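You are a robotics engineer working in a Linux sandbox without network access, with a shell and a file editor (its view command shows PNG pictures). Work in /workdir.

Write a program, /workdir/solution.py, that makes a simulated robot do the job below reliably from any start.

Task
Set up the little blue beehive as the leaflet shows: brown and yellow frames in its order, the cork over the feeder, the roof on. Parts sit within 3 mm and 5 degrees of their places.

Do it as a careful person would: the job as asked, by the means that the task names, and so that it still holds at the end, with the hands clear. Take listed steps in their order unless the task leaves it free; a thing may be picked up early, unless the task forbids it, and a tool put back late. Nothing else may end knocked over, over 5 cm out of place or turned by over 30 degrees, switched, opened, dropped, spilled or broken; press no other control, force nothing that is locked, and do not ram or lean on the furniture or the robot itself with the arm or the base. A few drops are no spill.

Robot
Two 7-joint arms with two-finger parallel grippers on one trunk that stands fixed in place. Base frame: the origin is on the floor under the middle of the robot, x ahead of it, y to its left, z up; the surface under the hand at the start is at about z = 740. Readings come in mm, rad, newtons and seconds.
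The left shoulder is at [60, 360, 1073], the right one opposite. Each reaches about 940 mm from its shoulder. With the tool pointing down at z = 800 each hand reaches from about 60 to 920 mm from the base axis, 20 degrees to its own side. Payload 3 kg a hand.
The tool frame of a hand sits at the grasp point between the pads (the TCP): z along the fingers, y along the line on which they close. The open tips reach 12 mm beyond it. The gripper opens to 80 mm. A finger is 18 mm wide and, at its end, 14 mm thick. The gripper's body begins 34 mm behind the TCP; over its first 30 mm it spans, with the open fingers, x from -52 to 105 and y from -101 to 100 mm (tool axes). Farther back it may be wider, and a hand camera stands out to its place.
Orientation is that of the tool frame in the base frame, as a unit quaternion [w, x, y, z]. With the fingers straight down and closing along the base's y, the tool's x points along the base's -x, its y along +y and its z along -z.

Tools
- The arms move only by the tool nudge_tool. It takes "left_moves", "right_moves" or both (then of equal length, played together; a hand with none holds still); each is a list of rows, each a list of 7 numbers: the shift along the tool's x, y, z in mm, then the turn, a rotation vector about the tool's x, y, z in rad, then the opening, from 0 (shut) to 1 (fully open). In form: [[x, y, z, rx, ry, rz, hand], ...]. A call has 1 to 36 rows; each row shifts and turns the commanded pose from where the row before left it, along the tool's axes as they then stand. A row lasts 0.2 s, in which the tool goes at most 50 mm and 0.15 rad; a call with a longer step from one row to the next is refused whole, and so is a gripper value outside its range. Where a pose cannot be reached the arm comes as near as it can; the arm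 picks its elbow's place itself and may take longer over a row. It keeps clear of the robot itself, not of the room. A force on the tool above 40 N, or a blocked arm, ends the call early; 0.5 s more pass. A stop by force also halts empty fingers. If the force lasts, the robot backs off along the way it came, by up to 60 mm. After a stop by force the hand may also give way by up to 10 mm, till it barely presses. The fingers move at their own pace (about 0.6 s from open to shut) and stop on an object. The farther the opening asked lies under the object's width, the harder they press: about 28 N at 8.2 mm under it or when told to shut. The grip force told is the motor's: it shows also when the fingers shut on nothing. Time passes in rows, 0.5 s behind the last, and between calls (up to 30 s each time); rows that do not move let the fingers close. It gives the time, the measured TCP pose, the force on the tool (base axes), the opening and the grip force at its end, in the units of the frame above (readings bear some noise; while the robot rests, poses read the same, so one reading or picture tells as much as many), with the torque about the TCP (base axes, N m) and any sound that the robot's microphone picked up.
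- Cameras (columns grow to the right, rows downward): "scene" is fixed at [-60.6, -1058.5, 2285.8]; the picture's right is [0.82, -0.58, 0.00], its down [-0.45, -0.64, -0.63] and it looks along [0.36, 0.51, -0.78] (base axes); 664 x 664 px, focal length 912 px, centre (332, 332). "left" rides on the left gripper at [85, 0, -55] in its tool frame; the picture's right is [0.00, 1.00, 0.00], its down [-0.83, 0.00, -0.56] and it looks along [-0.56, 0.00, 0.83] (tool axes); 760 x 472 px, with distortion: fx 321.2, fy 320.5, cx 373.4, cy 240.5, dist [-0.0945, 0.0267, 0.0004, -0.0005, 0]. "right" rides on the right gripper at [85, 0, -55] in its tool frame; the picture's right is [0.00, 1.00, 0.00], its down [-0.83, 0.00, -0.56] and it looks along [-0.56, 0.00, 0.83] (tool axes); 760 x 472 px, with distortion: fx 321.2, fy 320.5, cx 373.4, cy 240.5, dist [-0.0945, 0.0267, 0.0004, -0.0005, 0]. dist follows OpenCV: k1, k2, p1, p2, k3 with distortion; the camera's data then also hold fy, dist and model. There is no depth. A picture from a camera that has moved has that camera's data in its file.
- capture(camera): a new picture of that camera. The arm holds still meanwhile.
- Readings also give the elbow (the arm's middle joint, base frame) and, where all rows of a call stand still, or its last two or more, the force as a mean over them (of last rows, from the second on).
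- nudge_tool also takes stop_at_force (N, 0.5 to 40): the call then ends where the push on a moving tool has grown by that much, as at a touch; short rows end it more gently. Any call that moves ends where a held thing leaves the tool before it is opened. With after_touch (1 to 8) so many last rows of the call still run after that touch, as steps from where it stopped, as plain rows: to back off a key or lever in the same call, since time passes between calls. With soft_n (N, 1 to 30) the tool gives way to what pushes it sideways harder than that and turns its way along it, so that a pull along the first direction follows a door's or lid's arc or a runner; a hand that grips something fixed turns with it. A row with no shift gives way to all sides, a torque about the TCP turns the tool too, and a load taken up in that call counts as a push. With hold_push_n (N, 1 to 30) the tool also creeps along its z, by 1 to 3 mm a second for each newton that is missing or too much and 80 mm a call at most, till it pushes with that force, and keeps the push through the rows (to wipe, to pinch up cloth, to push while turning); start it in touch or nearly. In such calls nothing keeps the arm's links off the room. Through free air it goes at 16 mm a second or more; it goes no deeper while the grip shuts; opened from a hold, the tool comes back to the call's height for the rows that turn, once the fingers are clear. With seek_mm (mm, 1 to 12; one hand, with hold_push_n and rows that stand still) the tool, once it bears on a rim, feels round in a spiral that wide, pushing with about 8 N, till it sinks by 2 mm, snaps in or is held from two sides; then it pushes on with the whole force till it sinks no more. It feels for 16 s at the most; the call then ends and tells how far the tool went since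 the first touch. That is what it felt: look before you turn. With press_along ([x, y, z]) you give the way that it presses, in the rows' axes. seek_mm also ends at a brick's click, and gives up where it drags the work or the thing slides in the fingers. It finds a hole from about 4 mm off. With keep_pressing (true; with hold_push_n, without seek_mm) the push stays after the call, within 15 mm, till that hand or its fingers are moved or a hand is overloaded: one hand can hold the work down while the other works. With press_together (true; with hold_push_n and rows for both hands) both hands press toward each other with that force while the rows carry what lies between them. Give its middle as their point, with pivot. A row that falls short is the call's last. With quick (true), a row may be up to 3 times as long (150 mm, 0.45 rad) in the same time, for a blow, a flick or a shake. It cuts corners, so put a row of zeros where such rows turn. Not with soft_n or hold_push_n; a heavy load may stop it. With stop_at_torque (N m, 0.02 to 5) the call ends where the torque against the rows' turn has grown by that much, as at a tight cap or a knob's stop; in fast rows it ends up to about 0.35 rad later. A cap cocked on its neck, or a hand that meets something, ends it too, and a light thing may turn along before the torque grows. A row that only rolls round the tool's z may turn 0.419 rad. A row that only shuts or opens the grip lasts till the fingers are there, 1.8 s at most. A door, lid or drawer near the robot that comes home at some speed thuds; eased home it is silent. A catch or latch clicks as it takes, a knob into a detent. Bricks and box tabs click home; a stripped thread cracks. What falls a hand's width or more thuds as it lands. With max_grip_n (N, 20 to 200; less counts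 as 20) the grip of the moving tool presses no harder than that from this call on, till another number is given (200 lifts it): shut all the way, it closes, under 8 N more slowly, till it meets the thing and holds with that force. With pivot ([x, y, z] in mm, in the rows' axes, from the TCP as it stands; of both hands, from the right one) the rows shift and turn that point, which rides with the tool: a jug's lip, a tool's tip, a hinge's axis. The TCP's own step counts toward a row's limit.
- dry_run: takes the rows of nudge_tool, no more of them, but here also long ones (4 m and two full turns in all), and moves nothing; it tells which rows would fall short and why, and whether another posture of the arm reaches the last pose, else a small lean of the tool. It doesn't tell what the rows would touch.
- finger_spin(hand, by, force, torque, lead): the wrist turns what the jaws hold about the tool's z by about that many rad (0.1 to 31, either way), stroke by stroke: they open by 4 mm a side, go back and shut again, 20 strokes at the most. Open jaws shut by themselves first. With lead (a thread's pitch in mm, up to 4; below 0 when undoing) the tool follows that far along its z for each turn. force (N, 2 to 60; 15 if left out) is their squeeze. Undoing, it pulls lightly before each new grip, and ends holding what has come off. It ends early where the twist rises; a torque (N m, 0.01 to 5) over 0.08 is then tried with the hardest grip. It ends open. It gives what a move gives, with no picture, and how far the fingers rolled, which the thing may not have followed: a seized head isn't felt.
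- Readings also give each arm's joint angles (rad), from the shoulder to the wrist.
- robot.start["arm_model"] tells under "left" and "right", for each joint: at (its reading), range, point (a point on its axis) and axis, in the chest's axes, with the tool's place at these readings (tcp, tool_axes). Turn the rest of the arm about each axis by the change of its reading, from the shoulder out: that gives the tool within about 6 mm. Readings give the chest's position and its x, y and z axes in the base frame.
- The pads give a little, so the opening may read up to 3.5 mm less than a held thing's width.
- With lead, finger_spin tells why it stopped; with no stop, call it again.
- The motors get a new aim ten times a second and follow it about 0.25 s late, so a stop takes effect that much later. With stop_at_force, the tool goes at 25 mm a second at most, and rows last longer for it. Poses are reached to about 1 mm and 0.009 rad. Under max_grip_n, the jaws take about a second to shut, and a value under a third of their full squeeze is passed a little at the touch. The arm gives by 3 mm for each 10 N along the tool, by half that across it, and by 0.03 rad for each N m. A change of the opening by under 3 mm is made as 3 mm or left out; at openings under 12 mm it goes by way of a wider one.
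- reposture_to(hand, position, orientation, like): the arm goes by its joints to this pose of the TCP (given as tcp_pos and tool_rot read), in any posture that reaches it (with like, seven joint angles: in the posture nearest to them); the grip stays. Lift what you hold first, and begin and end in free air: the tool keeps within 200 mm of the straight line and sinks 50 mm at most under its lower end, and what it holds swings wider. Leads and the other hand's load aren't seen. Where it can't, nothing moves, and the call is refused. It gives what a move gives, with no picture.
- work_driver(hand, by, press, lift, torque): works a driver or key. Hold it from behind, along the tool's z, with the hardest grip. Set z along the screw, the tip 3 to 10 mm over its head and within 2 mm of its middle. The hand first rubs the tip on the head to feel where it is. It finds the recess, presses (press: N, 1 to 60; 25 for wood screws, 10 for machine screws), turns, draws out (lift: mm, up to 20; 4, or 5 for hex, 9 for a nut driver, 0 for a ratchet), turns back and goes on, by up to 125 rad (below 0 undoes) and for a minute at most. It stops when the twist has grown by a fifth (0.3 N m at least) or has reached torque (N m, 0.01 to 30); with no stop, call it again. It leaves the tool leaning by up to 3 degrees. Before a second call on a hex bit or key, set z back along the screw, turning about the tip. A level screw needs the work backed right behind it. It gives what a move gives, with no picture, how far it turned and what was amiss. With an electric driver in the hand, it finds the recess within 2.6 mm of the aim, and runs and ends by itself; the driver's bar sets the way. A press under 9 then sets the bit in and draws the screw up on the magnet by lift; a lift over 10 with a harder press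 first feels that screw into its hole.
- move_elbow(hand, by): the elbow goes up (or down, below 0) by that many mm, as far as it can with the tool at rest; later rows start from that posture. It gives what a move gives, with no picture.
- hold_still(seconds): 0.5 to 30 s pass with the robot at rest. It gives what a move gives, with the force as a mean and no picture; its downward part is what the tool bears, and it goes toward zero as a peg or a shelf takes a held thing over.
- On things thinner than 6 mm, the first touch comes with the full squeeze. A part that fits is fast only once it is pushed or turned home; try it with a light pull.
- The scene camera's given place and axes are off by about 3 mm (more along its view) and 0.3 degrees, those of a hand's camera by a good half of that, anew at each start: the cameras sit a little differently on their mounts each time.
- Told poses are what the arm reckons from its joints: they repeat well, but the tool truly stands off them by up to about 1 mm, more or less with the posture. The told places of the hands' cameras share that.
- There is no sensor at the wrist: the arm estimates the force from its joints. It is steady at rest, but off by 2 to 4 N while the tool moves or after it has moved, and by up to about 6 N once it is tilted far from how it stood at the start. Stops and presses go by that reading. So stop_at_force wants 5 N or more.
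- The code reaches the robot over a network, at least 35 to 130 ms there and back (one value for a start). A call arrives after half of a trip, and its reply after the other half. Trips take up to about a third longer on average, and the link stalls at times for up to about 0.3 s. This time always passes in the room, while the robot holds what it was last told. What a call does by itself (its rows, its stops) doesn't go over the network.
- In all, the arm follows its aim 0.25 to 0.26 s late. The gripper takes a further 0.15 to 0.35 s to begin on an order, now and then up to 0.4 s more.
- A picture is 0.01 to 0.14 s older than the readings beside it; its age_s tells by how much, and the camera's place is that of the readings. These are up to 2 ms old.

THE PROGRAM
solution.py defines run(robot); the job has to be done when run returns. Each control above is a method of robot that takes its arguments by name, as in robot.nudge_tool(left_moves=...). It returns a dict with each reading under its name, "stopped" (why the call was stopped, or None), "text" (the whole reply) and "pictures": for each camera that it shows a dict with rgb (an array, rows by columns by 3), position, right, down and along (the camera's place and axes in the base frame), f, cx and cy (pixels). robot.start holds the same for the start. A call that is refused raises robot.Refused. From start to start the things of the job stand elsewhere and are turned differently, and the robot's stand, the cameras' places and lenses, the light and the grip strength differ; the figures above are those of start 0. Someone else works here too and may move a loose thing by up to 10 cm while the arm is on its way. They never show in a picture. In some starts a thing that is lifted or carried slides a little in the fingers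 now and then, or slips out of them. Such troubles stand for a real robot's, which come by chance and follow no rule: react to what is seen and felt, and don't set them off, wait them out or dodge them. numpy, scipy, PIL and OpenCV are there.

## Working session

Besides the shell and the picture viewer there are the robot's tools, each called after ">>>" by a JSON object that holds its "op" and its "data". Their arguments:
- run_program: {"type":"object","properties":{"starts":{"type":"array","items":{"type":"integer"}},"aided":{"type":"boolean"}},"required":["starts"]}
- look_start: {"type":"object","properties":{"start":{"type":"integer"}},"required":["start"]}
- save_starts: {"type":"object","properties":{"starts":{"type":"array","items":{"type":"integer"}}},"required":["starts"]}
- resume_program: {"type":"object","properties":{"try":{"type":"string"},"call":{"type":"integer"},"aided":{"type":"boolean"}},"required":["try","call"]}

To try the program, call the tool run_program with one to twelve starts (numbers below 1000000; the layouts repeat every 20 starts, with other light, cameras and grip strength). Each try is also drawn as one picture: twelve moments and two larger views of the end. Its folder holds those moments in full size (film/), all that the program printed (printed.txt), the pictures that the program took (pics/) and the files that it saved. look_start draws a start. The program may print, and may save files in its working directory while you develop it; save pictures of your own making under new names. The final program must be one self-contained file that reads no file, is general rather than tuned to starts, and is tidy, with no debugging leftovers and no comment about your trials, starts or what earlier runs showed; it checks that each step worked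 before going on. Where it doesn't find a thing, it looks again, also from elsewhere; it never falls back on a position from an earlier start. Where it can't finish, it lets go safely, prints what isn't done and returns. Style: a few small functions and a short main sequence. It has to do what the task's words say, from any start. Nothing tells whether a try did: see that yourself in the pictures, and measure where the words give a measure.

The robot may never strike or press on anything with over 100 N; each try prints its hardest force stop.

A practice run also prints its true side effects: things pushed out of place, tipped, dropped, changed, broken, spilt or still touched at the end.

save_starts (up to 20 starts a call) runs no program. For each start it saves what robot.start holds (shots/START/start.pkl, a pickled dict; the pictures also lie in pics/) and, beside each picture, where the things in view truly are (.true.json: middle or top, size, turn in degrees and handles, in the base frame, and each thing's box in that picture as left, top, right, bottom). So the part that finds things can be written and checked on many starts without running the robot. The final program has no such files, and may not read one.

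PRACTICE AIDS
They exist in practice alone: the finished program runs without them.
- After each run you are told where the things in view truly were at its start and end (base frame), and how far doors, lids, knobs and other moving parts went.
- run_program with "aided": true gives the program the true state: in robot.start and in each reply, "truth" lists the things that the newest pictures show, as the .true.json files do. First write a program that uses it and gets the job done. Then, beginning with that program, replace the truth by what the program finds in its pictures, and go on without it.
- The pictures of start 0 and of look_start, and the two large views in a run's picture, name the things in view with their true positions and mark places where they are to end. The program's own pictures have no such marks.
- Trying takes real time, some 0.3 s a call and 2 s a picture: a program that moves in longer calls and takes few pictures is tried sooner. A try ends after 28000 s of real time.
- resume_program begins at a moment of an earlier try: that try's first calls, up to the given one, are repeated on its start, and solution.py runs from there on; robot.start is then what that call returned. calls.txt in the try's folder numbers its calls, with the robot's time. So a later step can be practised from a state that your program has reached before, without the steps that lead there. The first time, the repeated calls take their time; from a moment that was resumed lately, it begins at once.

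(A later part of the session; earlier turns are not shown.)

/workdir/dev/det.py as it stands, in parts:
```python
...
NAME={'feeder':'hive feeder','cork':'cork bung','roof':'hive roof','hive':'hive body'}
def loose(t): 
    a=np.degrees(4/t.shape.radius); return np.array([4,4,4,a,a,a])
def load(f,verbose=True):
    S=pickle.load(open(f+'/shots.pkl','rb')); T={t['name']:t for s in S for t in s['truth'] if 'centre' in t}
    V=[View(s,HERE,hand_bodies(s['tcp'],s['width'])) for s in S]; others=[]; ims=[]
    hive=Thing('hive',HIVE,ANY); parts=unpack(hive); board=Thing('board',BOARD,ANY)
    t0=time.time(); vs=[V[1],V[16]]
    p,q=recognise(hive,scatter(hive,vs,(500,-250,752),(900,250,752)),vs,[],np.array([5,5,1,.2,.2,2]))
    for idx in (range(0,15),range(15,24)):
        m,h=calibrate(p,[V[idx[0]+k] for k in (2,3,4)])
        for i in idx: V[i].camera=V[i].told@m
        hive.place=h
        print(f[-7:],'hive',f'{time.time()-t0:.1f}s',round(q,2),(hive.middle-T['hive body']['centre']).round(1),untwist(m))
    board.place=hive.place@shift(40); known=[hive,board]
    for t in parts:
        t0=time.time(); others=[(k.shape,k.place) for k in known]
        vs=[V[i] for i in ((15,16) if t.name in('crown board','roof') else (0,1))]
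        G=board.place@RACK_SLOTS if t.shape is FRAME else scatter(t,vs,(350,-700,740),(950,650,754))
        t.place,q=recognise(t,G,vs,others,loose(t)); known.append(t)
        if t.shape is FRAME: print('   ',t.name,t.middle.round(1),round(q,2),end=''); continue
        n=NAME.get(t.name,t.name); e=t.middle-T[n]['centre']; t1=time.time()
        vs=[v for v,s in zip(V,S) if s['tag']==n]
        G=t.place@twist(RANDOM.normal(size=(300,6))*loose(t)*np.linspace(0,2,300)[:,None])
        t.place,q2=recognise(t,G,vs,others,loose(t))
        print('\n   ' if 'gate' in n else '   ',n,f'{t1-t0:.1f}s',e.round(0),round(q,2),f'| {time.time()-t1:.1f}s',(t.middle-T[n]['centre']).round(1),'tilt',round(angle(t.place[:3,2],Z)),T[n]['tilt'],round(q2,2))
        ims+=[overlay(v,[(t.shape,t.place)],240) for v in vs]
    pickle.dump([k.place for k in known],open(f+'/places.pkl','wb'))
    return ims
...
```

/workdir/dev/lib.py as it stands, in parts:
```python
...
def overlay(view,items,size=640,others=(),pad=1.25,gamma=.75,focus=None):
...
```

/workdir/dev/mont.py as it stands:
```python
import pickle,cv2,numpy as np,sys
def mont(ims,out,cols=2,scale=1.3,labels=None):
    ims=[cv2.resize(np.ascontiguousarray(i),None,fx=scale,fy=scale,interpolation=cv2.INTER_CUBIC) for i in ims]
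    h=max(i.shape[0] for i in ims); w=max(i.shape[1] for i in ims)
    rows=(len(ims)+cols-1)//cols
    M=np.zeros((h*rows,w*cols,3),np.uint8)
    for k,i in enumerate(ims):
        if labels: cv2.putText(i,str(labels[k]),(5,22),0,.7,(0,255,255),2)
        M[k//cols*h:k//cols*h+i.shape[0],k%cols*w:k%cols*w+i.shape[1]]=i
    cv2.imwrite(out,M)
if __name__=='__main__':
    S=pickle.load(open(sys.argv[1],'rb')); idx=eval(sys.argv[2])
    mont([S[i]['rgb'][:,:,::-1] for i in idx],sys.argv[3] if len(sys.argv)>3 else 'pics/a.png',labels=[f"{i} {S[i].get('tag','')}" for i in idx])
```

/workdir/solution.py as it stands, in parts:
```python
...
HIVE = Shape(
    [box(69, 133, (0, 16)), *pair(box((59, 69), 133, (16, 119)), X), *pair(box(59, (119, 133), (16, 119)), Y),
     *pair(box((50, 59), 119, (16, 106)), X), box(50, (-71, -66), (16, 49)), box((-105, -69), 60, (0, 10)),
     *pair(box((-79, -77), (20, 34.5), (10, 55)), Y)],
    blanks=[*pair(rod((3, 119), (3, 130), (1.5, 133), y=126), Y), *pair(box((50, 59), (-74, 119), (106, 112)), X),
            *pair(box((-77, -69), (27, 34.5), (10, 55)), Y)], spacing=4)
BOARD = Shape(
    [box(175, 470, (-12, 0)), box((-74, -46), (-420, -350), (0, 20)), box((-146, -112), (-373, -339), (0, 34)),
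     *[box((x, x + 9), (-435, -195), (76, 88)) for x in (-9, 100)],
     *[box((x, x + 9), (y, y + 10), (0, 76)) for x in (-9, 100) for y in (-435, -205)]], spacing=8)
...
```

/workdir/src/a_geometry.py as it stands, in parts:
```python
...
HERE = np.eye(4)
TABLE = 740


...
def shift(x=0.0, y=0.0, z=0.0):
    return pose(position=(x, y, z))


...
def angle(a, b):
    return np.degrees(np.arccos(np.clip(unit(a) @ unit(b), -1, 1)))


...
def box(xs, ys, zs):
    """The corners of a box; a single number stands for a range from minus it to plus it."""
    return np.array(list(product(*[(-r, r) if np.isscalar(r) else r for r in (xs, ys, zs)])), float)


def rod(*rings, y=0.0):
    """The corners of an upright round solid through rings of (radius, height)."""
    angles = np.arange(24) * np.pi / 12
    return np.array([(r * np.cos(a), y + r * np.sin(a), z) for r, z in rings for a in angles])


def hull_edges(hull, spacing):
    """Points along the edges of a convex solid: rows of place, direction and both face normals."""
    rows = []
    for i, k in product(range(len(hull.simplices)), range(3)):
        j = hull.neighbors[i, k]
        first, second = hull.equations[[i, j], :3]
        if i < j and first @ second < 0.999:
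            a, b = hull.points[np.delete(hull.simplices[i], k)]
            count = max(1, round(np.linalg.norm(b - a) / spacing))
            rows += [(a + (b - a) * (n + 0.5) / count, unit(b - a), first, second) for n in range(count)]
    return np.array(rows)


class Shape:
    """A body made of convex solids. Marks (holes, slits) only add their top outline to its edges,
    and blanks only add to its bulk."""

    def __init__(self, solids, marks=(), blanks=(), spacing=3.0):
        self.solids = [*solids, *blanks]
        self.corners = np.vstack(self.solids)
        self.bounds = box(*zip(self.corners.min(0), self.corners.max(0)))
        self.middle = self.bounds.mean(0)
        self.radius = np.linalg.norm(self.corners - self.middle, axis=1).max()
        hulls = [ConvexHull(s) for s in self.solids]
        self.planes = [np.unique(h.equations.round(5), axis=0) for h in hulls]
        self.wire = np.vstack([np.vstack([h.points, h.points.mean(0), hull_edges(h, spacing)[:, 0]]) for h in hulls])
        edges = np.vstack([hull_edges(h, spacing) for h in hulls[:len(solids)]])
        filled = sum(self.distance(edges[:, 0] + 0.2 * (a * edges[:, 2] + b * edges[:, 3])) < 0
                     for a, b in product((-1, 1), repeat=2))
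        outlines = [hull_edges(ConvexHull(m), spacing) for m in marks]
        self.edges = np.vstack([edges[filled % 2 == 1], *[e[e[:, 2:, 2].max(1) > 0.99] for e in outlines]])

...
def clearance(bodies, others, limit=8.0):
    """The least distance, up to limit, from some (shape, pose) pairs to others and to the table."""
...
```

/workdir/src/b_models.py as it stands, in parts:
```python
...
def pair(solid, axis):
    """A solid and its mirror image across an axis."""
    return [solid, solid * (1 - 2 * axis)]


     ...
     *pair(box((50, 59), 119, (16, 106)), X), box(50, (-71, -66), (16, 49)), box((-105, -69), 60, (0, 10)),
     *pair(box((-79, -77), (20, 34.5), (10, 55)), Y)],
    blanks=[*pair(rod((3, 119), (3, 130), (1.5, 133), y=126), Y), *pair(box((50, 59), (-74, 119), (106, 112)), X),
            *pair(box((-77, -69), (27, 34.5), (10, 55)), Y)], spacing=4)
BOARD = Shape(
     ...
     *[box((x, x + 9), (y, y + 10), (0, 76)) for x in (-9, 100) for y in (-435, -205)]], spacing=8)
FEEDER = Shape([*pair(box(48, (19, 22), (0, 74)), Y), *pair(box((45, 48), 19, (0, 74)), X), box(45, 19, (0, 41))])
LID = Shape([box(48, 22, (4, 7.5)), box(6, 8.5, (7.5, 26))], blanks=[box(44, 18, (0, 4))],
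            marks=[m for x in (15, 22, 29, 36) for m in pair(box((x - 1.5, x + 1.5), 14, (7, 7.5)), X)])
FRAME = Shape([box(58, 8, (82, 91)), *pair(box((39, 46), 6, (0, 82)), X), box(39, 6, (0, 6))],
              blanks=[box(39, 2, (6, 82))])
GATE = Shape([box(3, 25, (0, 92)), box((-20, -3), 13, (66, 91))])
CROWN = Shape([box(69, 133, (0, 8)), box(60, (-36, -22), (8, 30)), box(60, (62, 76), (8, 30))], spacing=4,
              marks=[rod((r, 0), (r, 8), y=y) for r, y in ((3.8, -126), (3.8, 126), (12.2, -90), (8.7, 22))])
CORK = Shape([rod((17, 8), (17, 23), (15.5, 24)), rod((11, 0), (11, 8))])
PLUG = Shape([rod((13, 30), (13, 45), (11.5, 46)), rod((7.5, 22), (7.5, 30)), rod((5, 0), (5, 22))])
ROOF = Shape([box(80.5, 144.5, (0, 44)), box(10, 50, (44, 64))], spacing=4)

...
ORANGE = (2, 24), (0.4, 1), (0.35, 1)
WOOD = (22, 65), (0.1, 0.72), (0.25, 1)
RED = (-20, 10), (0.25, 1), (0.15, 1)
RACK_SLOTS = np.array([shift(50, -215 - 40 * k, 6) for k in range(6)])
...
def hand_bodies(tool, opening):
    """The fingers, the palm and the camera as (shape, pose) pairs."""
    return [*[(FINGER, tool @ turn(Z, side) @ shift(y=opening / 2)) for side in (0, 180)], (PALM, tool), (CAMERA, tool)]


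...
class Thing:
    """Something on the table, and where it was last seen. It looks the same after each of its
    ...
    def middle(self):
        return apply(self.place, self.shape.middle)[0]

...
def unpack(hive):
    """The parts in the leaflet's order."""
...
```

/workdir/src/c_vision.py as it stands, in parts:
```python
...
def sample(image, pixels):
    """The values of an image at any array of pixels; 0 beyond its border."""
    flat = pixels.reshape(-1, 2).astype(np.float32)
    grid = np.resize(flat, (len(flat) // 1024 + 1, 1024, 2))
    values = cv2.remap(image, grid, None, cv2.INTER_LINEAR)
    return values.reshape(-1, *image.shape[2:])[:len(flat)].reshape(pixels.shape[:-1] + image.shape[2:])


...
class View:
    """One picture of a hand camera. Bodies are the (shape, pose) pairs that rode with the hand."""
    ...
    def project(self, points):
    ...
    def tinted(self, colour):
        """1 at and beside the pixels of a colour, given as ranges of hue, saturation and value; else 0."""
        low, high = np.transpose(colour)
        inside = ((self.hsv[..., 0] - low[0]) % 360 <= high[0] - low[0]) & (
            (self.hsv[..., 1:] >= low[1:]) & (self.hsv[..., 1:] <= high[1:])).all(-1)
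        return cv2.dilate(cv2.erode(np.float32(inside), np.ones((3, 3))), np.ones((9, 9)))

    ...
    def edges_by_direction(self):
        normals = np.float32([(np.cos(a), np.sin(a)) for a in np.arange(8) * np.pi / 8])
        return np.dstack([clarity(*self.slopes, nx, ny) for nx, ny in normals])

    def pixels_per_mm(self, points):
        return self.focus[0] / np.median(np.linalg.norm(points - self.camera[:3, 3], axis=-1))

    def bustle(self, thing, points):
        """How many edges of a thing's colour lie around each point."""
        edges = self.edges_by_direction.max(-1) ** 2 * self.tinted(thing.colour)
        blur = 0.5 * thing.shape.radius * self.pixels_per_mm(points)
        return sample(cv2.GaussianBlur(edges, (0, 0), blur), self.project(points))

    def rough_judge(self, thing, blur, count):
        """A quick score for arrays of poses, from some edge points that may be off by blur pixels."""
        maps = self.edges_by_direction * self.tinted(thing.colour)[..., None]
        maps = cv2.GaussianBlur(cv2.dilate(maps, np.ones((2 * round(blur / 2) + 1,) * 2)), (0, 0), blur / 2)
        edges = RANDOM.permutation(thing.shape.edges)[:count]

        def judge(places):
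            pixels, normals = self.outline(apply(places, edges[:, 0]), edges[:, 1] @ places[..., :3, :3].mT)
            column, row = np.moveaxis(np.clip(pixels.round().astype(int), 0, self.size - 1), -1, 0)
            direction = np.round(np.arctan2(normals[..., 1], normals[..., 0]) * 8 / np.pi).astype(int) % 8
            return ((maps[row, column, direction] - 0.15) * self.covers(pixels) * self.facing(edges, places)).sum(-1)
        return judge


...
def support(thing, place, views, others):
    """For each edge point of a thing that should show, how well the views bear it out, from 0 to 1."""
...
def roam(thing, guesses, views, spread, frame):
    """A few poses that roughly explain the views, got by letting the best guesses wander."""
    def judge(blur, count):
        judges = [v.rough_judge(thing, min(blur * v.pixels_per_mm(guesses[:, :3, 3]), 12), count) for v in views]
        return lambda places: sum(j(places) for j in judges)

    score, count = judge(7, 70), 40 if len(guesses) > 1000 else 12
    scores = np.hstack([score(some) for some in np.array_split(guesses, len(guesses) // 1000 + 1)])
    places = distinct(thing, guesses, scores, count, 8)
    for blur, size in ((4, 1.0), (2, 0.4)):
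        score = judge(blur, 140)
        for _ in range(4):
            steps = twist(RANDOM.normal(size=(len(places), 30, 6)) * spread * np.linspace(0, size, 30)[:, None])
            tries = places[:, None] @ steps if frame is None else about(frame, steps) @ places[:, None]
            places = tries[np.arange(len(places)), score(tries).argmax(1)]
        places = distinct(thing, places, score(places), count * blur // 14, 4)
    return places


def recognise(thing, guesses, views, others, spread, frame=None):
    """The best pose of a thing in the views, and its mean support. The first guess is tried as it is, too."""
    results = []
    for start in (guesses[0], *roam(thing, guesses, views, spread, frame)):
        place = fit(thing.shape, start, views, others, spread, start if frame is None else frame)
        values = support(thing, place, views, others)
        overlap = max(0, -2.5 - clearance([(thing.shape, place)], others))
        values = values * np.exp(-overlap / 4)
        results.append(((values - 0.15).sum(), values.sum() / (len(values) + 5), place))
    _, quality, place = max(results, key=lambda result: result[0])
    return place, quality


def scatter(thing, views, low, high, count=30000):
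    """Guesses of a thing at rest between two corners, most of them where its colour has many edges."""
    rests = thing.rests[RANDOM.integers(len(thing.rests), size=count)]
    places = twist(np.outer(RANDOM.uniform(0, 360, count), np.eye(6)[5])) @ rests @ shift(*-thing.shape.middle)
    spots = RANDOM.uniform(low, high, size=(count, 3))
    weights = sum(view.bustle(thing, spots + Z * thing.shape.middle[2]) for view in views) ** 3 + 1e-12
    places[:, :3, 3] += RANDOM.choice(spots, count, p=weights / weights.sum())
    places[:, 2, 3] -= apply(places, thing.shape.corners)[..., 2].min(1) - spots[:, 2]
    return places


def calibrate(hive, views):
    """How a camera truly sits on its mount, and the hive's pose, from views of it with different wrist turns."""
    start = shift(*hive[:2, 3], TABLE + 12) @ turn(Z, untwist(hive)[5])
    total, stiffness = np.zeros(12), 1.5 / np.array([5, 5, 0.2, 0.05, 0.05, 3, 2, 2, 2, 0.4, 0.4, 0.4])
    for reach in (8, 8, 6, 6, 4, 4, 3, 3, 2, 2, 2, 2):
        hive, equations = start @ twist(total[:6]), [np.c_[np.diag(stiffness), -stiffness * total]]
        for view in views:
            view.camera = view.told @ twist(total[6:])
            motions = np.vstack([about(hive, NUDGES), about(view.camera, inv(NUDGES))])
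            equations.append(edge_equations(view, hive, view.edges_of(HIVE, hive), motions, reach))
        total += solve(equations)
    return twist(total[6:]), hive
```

View /workdir/pics/a.png

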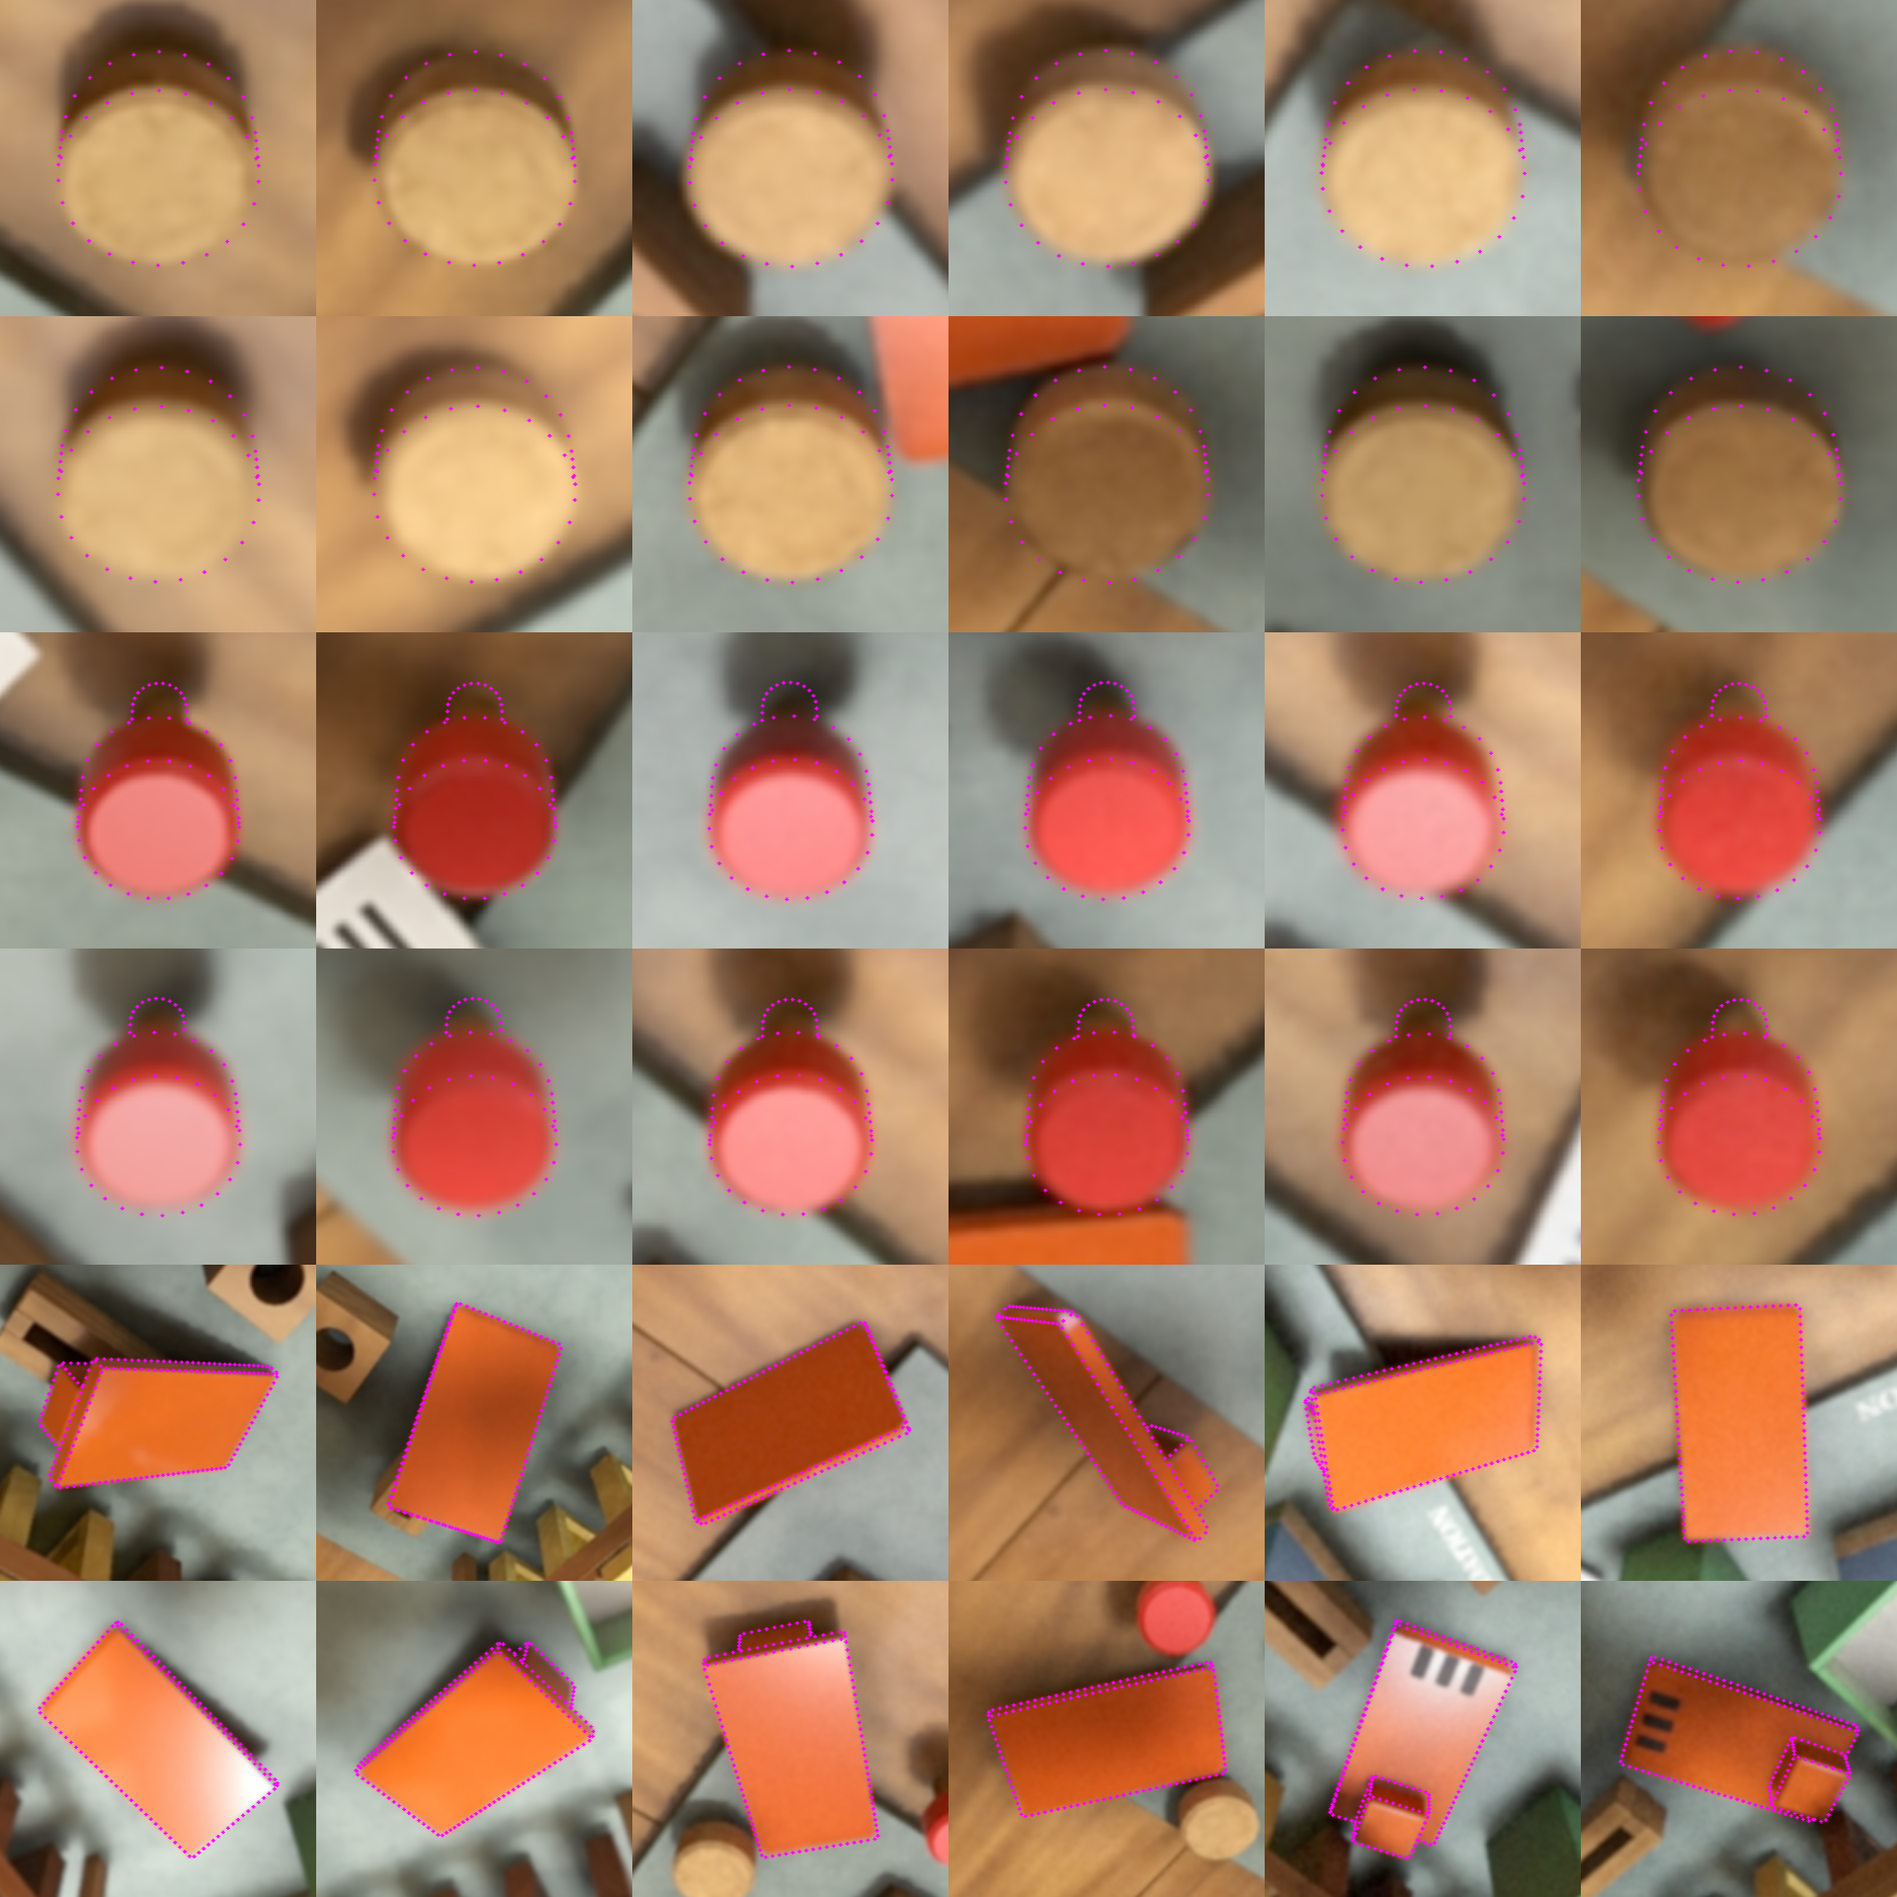

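```bash
cd /workdir && python3 - <<'E'
def sub(f,*pairs):
    s=open(f).read()
    for a,b in pairs:
        assert a in s,(f,a)
        s=s.replace(a,b)
    open(f,'w').write(s)
open('dev/sub.py','w').write('''def sub(f,*pairs):
    f='/workdir/src/'+f if '/' not in f else f
    s=open(f).read()
    for a,b in pairs:
        assert a in s,(f,a)
        s=s.replace(a,b)
    open(f,'w').write(s)
''')
sub('src/a_geometry.py',
("""            count = max(1, round(np.linalg.norm(b - a) / spacing))
""","""            count = int(np.linalg.norm(b - a) / spacing + 0.618 * (3 * i + k) % 1)
"""),
("    return np.array(rows)\n","    return np.reshape(rows, (-1, 4, 3))\n"),
('''    """A body made of convex solids. Marks (holes, slits) only add their top outline to its edges,
    and blanks only add to its bulk."""''','''    """A body made of convex solids. Marks (holes, slits) only add their top outline to its edges,
    and blanks only add to its bulk. Edges under the height `shaded` are lost in its own shadow."""'''),
("blanks=(), spacing=3.0)","blanks=(), spacing=3.0, shaded=-np.inf)"),
("        self.edges = np.vstack([edges[filled % 2 == 1], *[e[e[:, 2:, 2].max(1) > 0.99] for e in outlines]])",
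 "        edges = edges[(filled % 2 == 1) & (edges[:, 0, 2] > shaded)]\n        self.edges = np.vstack([edges, *[e[e[:, 2:, 2].max(1) > 0.99] for e in outlines]])"),
("angles = np.arange(24) * np.pi / 12","angles = np.arange(32) * np.pi / 16"))
sub('src/b_models.py',
("(10, 55)), Y)], spacing=4)","(10, 55)), Y)], spacing=4, shaded=1)"),
("box((-79, -77), (20, 34.5), (10, 55))","box((-79, -76.5), (20, 34), (10, 55))"),
("box((-77, -69), (27, 34.5), (10, 55))","box((-76.5, -69), (27, 34), (10, 55))"),
("FEEDER = Shape([*pair(box(48, (19, 22), (0, 74)), Y), *pair(box((45, 48), 19, (0, 74)), X), box(45, 19, (0, 41))])",
 "FEEDER = Shape([*pair(box(48, (19, 22), (0, 73.5)), Y), *pair(box((45, 48), 19, (0, 73.5)), X), box(45, 19, (0, 44))])"),
("box(48, 22, (4, 7.5)), box(6, 8.5, (7.5, 26))], blanks=[box(44, 18, (0, 4))]","box(48, 22, (5, 8)), box(6, 8.5, (8, 25.5))], blanks=[box(44, 18, (0, 5))]"),
("14, (7, 7.5))","14.5, (7, 8))"),
("box(3, 25, (0, 92)), box((-20, -3), 13, (66, 91))","box(2.6, 25, (0, 92)), box((-19.5, -2.6), 12.7, (67, 91))"),
("box(69, 133, (0, 8)), box(60, (-36, -22), (8, 30)), box(60, (62, 76), (8, 30))], spacing=4,","box(69, 133, (0, 8)), box(60, (-36, -22), (8, 29)), box(60, (62, 76), (8, 29))], shaded=1,"),
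("rod((11, 0), (11, 8))])","rod((11, 0), (11, 8))], spacing=2)"),
("rod((5, 0), (5, 22))])","rod((3, 0), (5, 6), (5, 22))], spacing=2)"),
("box(80.5, 144.5, (0, 44)), box(10, 50, (44, 64))], spacing=4)","box(80, 144, (0, 43.5)), box(10, 49.5, (43.5, 62))], shaded=1)"),
("WOOD = (22, 65), (0.1, 0.72), (0.25, 1)","WOOD = (22, 65), (0.1, 0.75), (0.2, 1)"),
)
sub('src/c_vision.py',
('''"""1 at and beside the pixels of a colour, given as ranges of hue, saturation and value; else 0."""''','''"""A weight that is 1 at and beside the pixels of a colour (ranges of hue, saturation and value)."""'''),
("return cv2.dilate(cv2.erode(np.float32(inside), np.ones((3, 3))), np.ones((9, 9)))","return 0.4 + 0.6 * cv2.dilate(cv2.erode(np.float32(inside), np.ones((3, 3))), np.ones((9, 9)))"),
('''    def bustle(self, thing, points):
        """How many edges of a thing's colour lie around each point."""
        edges = self.edges_by_direction.max(-1) ** 2 * self.tinted(thing.colour)
''','''    def bustle(self, thing, points, others):
        """How many edges of a thing's colour, and of no other known thing, lie around each point."""
        edges = self.edges_by_direction.max(-1) * self.tinted(thing.colour) ** 4
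        for shape, place in [*others, *self.bodies]:
            for corners in (apply(place, solid) for solid in shape.solids):
                if corners[:, 2].max() > MAT + 4:
                    cv2.fillConvexPoly(edges, cv2.convexHull(np.int32(self.project(corners))), 0)
'''),
("def scatter(thing, views, low, high, count=30000):","def scatter(thing, views, others, low, high, count=30000):"),
("view.bustle(thing, spots + Z * thing.shape.middle[2]) for view in views) ** 3","view.bustle(thing, spots + Z * thing.shape.middle[2], others) for view in views) ** 2"),
("TABLE + 12","MAT"),
('''        overlap = max(0, -2.5 - clearance([(thing.shape, place)], others))
        values = values * np.exp(-overlap / 4)
''','''        if frame is None:
            sunk_or_afloat = abs(clearance([(thing.shape, place)], others, 20))
            values = values * np.exp(-max(0, sunk_or_afloat - 3) / 8)
'''),
('''The first guess is tried as it is, too."""''','''The first guess is tried as it is, too.
    A thing that is not held to the axes of a frame has to rest on something."""'''),
("40 if len(guesses) > 1000 else 12","60 if len(guesses) > 1000 else 12"),
)
sub('src/a_geometry.py',("TABLE = 740\n","TABLE, MAT = 740, 752\n"))
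sub('dev/det.py',
("scatter(hive,vs,(500","scatter(hive,vs,[],(500"),
("    for t in parts:\n","""    for t,s in zip(parts[2:8],RACK_SLOTS): t.place=board.place@s; known.append(t)
    for t in [parts[k] for k in (0,1,8,9,12,11,10)]:
"""),
("scatter(t,vs,(350","scatter(t,vs,others,(350"),
("[k.place for k in known]","[k.place for k in [hive,board]+parts]"),
("'\\n   ' if 'gate' in n else '   '","'  '"),
("        print(f[-7:],'hive'","        if idx[0]: print(f[-7:],'hive'"))
E
cd dev && export OMP_NUM_THREADS=1 OPENBLAS_NUM_THREADS=1; (timeout 550 python3 det.py ../pics/a.png ../runs/006_start0 ../runs/006_start14 ../runs/007_start3 ../runs/007_start6 > /tmp/a.txt 2>&1 & timeout 550 python3 det.py ../pics/b.png ../runs/007_start{9,10,15,16} > /tmp/b.txt 2>&1; wait); cat /tmp/a.txt /tmp/b.txt | grep -E "start|cork|plug|gate|roof|rror|line"
```

```text
_start0 hive 9.2s 0.2 [ 0.2 -0.4  0.6] [ 0.85 -0.84  4.85  0.14 -0.04 -0.1 ]
   entrance gate 5.2s [-2.  1.  2.] 0.62 | 1.2s [ 0.8 -0.7  0.2] tilt 53 54 0.71
   hive roof 6.7s [-1. -2. -1.] 0.62 | 1.3s [ 0.2 -0.1 -1.4] tilt 0 0 0.66
   queen cell plug 5.1s [-2.  0. -1.] 0.47 | 1.2s [ 1.3 -0.9 -0.8] tilt 1 0 0.57
   cork bung 5.9s [391. 448.  18.] 0.55 | 0.9s [390.6 448.5  17.5] tilt 141 0 0.0
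start14 hive 7.7s 0.14 [35.8  0.8  0.5] [0.35 0.93 1.83 0.   0.18 0.07]
   entrance gate 5.5s [-0. -0. -1.] 0.48 | 1.1s [ 0.1 -0.6 -2.6] tilt 90 90 0.48
   hive roof 5.7s [-1. -1. -0.] 0.06 | 1.2s [-0.2  0.8 -2. ] tilt 0 0 0.06
   queen cell plug 5.2s [ 1. -2. -1.] 0.51 | 1.0s [ 0.9  0.6 -1.4] tilt 2 0 0.57
   cork bung 5.4s [37.  7.  7.] 0.34 | 1.1s [38.4  8.1  8.5] tilt 163 0 0.25
_start3 hive 7.6s 0.21 [ 0.4 -0.3  0.5] [ 0.85 -1.04 -1.01 -0.02  0.16  0.03]
   entrance gate 5.5s [ 0. -1. -0.] 0.62 | 1.1s [ 1.3 -1.2 -0.6] tilt 74 75 0.55
   hive roof 6.1s [ 0.  0. -2.] 0.62 | 1.4s [ 0.6  0.1 -1.9] tilt 0 0 0.6
   queen cell plug 6.0s [14. -0.  9.] 0.28 | 1.2s [13.2  2.2  9.9] tilt 166 90 0.26
   cork bung 5.7s [-101.  231.   -2.] 0.35 | 1.1s [-100.4  229.9   -3.1] tilt 97 0 0.12
_start6 hive 8.8s 0.2 [ 0.6 -0.6  0.5] [ 0.18 -1.56  1.25 -0.03  0.01 -0.02]
   entrance gate 5.4s [ 1. -0. -2.] 0.51 | 1.2s [ 1.4 -0.3 -0.2] tilt 91 90 0.51
   hive roof 6.3s [ 0. -0. -1.] 0.63 | 1.3s [ 0.8 -0.  -1.4] tilt 0 0 0.59
   queen cell plug 5.4s [ 1.  2. -1.] 0.5 | 1.2s [ 1.5 -0.3 -1.2] tilt 1 0 0.51
   cork bung 5.9s [ 1.  0. -2.] 0.57 | 0.9s [ 1.5 -0.4 -1. ] tilt 2 0 0.59
_start9 hive 9.3s 0.2 [-0.7 -0.5  0.5] [-0.51  0.61  1.37 -0.02  0.05  0.1 ]
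   entrance gate 4.8s [-1.  0. -1.] 0.54 | 1.0s [-0.2  0.2 -1.4] tilt 64 65 0.66
   hive roof 6.8s [-0. -1. -1.] 0.65 | 1.4s [ 0.3  0.1 -1.5] tilt 0 0 0.65
   queen cell plug 6.1s [0. 1. 0.] 0.55 | 1.2s [ 0.4  0.5 -0.8] tilt 2 0 0.52
   cork bung 5.8s [389. 522.  19.] 0.55 | 0.8s [388.8 521.9  19. ] tilt 133 0 0.0
start10 hive 7.7s 0.24 [-1.2 -0.   0.6] [-0.72 -1.84  3.35 -0.09 -0.08  0.01]
   entrance gate 5.1s [-0. -2. -2.] 0.54 | 1.2s [ 0.2 -2.2 -0.8] tilt 64 65 0.59
   hive roof 6.3s [-2.  0. -1.] 0.6 | 1.1s [-0.8 -0.1 -2.1] tilt 0 0 0.6
   queen cell plug 5.3s [-0. -1. -2.] 0.43 | 1.1s [-0.8 -1.2  0.5] tilt 3 0 0.4
   cork bung 5.4s [ 0. -1. -2.] 0.51 | 1.1s [-0.1 -1.9 -1.7] tilt 1 0 0.52
start15 hive 8.3s 0.13 [0.  0.9 0.5] [ 1.43 -2.42  3.12 -0.01  0.11 -0.08]
   entrance gate 5.4s [-1. -0.  0.] 0.58 | 1.0s [-0.5  0.9 -0.9] tilt 74 75 0.49
   hive roof 5.8s [-1.  1. -1.] 0.61 | 1.4s [ 0.1  1.5 -1.6] tilt 0 0 0.58
   queen cell plug 5.7s [-0.  1. -2.] 0.5 | 1.1s [-0.1  1.  -1. ] tilt 2 0 0.48
   cork bung 6.0s [344. -45.  23.] 0.3 | 1.1s [344.  -47.6  23.2] tilt 91 0 0.31
start16 hive 9.1s 0.33 [-0.1 -0.3  0.5] [-0.34 -1.01 -3.08 -0.24 -0.11 -0.05]
   entrance gate 5.3s [-0.  0. -1.] 0.64 | 1.1s [-0.3 -0.4 -1.7] tilt 85 86 0.59
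   hive roof 5.8s [-1.  1. -0.] 0.67 | 1.4s [ 0.   0.3 -1.8] tilt 1 0 0.63
   queen cell plug 5.5s [ 0.  0. -0.] 0.57 | 1.1s [ 0.9 -0.3 -1.1] tilt 2 0 0.54
   cork bung 5.4s [ 1.  1. -2.] 0.59 | 1.1s [ 0.4 -0.4 -1.6] tilt 2 0 0.56
```

```bash
cd /workdir/dev && python3 - <<'E'
from sub import sub
sub('c_vision.py',("def recognise(thing, guesses, views, others, spread, frame=None):","def recognise(thing, guesses, views, others, spread, frame=None, resting=True):"),
("        if frame is None:\n            sunk","        if resting:\n            sunk"),
("    A thing that is not held to the axes of a frame has to rest on something.","    Spread is along the axes of a frame, or the thing's own. A resting thing has to touch something."))
sub('/workdir/dev/det.py',("np.array([5,5,1,.2,.2,2]))","np.array([5,5,1,.2,.2,2]),resting=False)"))
E
cat > det2.py <<'E'
from lib import *
from det import loose,NAME
import time
ims=[]
for f in sys.argv[2:]:
    S=pickle.load(open(f+'/shots.pkl','rb')); T={t['name']:t for s in S for t in s['truth'] if 'centre' in t}
    V=[View(s,HERE,hand_bodies(s['tcp'],s['width'])) for s in S]; P=pickle.load(open(f+'/places.pkl','rb'))
    m,h=calibrate(shift(*T['hive body']['centre'])@shift(18),V[2:5])
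    for v in V: v.camera=v.told@m
    hive=Thing('hive',HIVE,ANY); all_=[hive,Thing('board',BOARD,ANY)]+unpack(hive)
    P[0]=h;P[1]=h@shift(40);P[4:10]=P[1]@RACK_SLOTS
    for k in (13,12):
        t=all_[k]; others=[(a.shape,p) for a,p in zip(all_,P) if a is not t and a.name!='cork']; vs=V[:2]; c=np.array(T[NAME.get(t.name,t.name)]['centre'])
        G=scatter(t,vs,others,(350,-700,740),(950,650,754)); near=np.linalg.norm(apply(G,t.shape.middle)[:,0]-c,axis=1)<10
        p,q=recognise(t,G,vs,others,loose(t)); 
        G2=scatter(t,vs,others,c*[1,1,0]+(-6,-6,740),c*[1,1,0]+(6,6,754),3000)
        p2,q2=recognise(t,G2,vs,others,loose(t)); P[k]=p2
        sc=lambda p:(support(t,p,vs,others)-.15).sum()
        print(f[-7:],t.name,'near',near.sum(),'found',(apply(p,t.shape.middle)[0]-c).round(),round(angle(p[:3,2],Z)),round(q,2),round(sc(p)),'| local',(apply(p2,t.shape.middle)[0]-c).round(),round(angle(p2[:3,2],Z)),round(q2,2),round(sc(p2)))
        if np.linalg.norm(apply(p,t.shape.middle)[0]-c)>5: ims+=[overlay(v,[(t.shape,x)],200,pad=2) for x in (p,p2) for v in vs]
if ims: mont(ims,sys.argv[1],8,1)
E
export OMP_NUM_THREADS=1 OPENBLAS_NUM_THREADS=1; timeout 550 python3 det2.py ../pics/a.png ../runs/006_start0 ../runs/006_start14 ../runs/007_start{3,9,15}
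```

```text
Traceback (most recent call last):
  File "/workdir/dev/det2.py", line 14, in <module>
    G=scatter(t,vs,others,(350,-700,740),(950,650,754)); near=np.linalg.norm(apply(G,t.shape.middle)[:,0]-c,axis=1)<10
                                                                             ~~~~~^^^^^^^^^^^^^^^^^^
  File "/workdir/src/a_geometry.py", line 61, in apply
    return points @ np.swapaxes(a[..., :3, :3], -1, -2) + a[..., None, :3, 3]
           ~~~~~~~~~~~~~~~~~~~~~~~~~~~~~~~~~~~~~~~~~~~~~^~~~~~~~~~~~~~~~~~~~~
numpy._core._exceptions._ArrayMemoryError: Unable to allocate 20.1 GiB for an array with shape (30000, 30000, 3) and data type float64
```

View /workdir/pics/a.png

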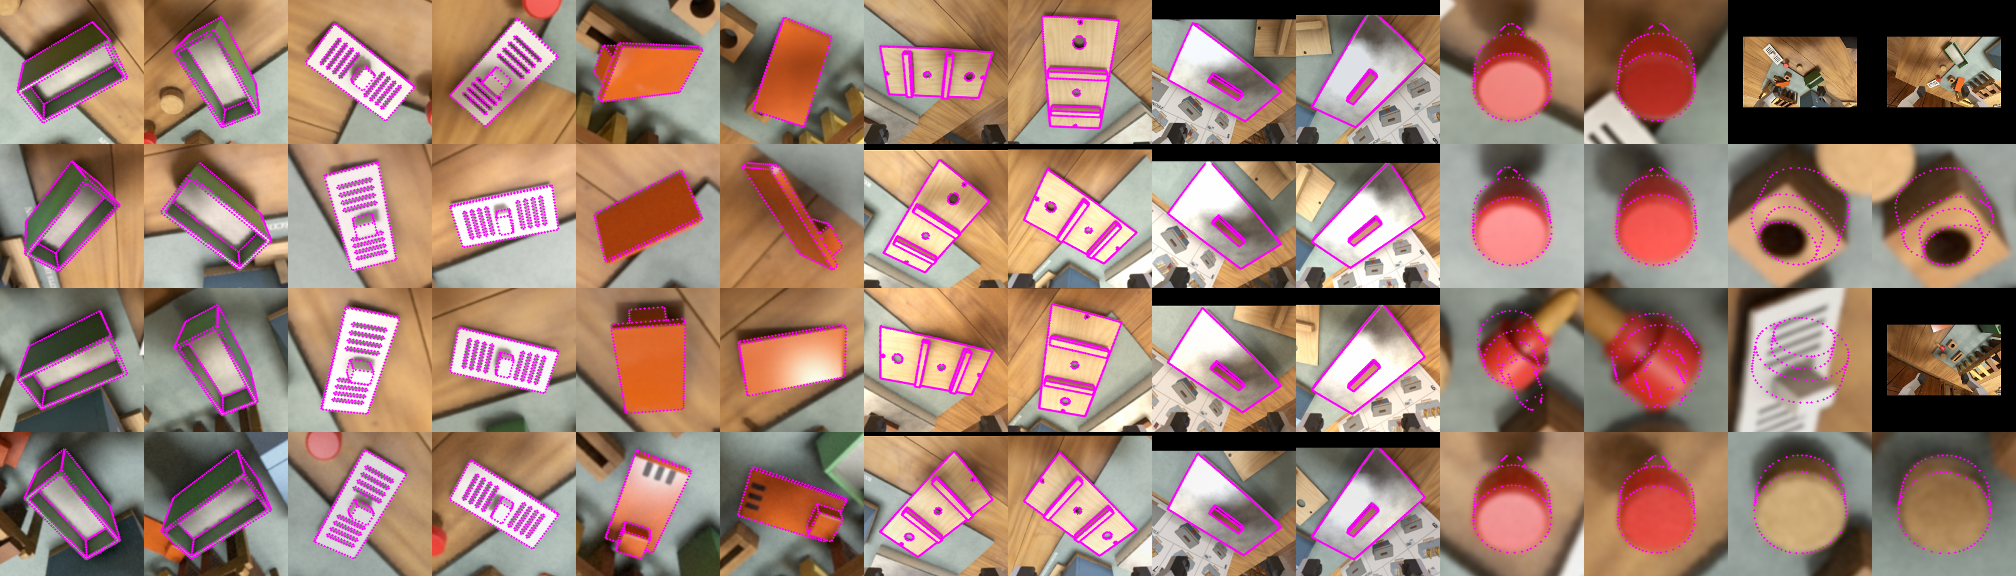

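```bash
cd /workdir/dev && python3 - <<'E'
from sub import sub
sub('c_vision.py',
("(0, 0), blur / 2)\n","(0, 0), blur / 2)\n        maps -= 0.6 * maps.mean(-1, keepdims=True)\n"),
("maps[row, column, direction] - 0.15","maps[row, column, direction] - 0.08"),
("(values - 0.15).sum()","(values - 0.22).sum()"),
("""        blur = 0.5 * thing.shape.radius * self.pixels_per_mm(points)
        return sample(cv2.GaussianBlur(edges, (0, 0), blur), self.project(points))""",
"""        blur = 0.4 * thing.shape.radius * self.pixels_per_mm(points)
        around = cv2.GaussianBlur(edges, (0, 0), blur) * cv2.GaussianBlur(self.tinted(thing.colour), (0, 0), blur) ** 6
        return sample(around, self.project(points))"""))
sub('/workdir/dev/det2.py',("near=np.linalg.norm(apply(G,t.shape.middle)[:,0]","near=np.linalg.norm(apply(G,t.shape.middle[None])[:,0]"),("-.15","-.22"))
E
export OMP_NUM_THREADS=1 OPENBLAS_NUM_THREADS=1; (timeout 550 python3 det2.py ../pics/a.png ../runs/006_start0 ../runs/006_start14 ../runs/007_start{3,9} > /tmp/a.txt 2>&1 & timeout 550 python3 det2.py ../pics/b.png ../runs/007_start{6,10,15,16} > /tmp/b.txt 2>&1; wait); cat /tmp/a.txt /tmp/b.txt
```

```text
_start0 queen cell plug near 12599 found [-1. -1. -2.] 2 0.49 49 | local [-1. -0. -2.] 1 0.48 51
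_start0 cork near 28 found [ 1.  2. -0.] 10 0.46 41 | local [0. 1. 2.] 8 0.48 43
start14 queen cell plug near 5785 found [ 0. -1.  0.] 1 0.49 53 | local [ 0. -2. -1.] 4 0.52 55
start14 cork near 66 found [ 1. -1. -2.] 7 0.51 54 | local [ 0. -0. -2.] 4 0.53 57
_start3 queen cell plug near 8551 found [15. 14. -2.] 72 0.27 15 | local [14. 12. -4.] 65 0.26 19
_start3 cork near 31 found [ 0.  0. -3.] 4 0.49 59 | local [ 2. -1.  1.] 172 0.37 44
_start9 queen cell plug near 11843 found [1. 1. 1.] 6 0.54 52 | local [1. 0. 0.] 6 0.54 51
_start9 cork near 11 found [403. 529.   4.] 134 0.46 88 | local [-0.  0.  3.] 167 0.36 43
_start6 queen cell plug near 16977 found [1. 1. 0.] 1 0.53 50 | local [ 0.  1. -1.] 3 0.53 49
_start6 cork near 53 found [335. 498.  -7.] 44 0.45 70 | local [ 1.  0. -1.] 1 0.57 63
start10 queen cell plug near 10360 found [-0. -2. -2.] 2 0.45 40 | local [-0. -1. -2.] 2 0.45 44
start10 cork near 46 found [ 1. -1.  2.] 173 0.36 43 | local [ 1. -1.  3.] 174 0.37 45
start15 queen cell plug near 9423 found [-0.  1. -1.] 3 0.5 49 | local [-0.  1. -2.] 3 0.51 51
start15 cork near 14 found [ 1.  3. -0.] 11 0.46 41 | local [0. 4. 0.] 7 0.47 44
start16 queen cell plug near 12983 found [ 0. -0. -0.] 3 0.57 55 | local [0. 0. 1.] 3 0.56 53
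start16 cork near 39 found [ 1.  1. -2.] 4 0.58 62 | local [-0.  1. -2.] 3 0.57 61
```

```bash
cd /workdir && python3 -c "
import cv2,numpy as np
a,b=cv2.imread('pics/a.png'),cv2.imread('pics/b.png'); W=max(a.shape[1],b.shape[1])
cv2.imwrite('pics/a.png',np.vstack([np.pad(i,((0,0),(0,W-i.shape[1]),(0,0))) for i in (a,b)]))"
```

```text
(no output)
```

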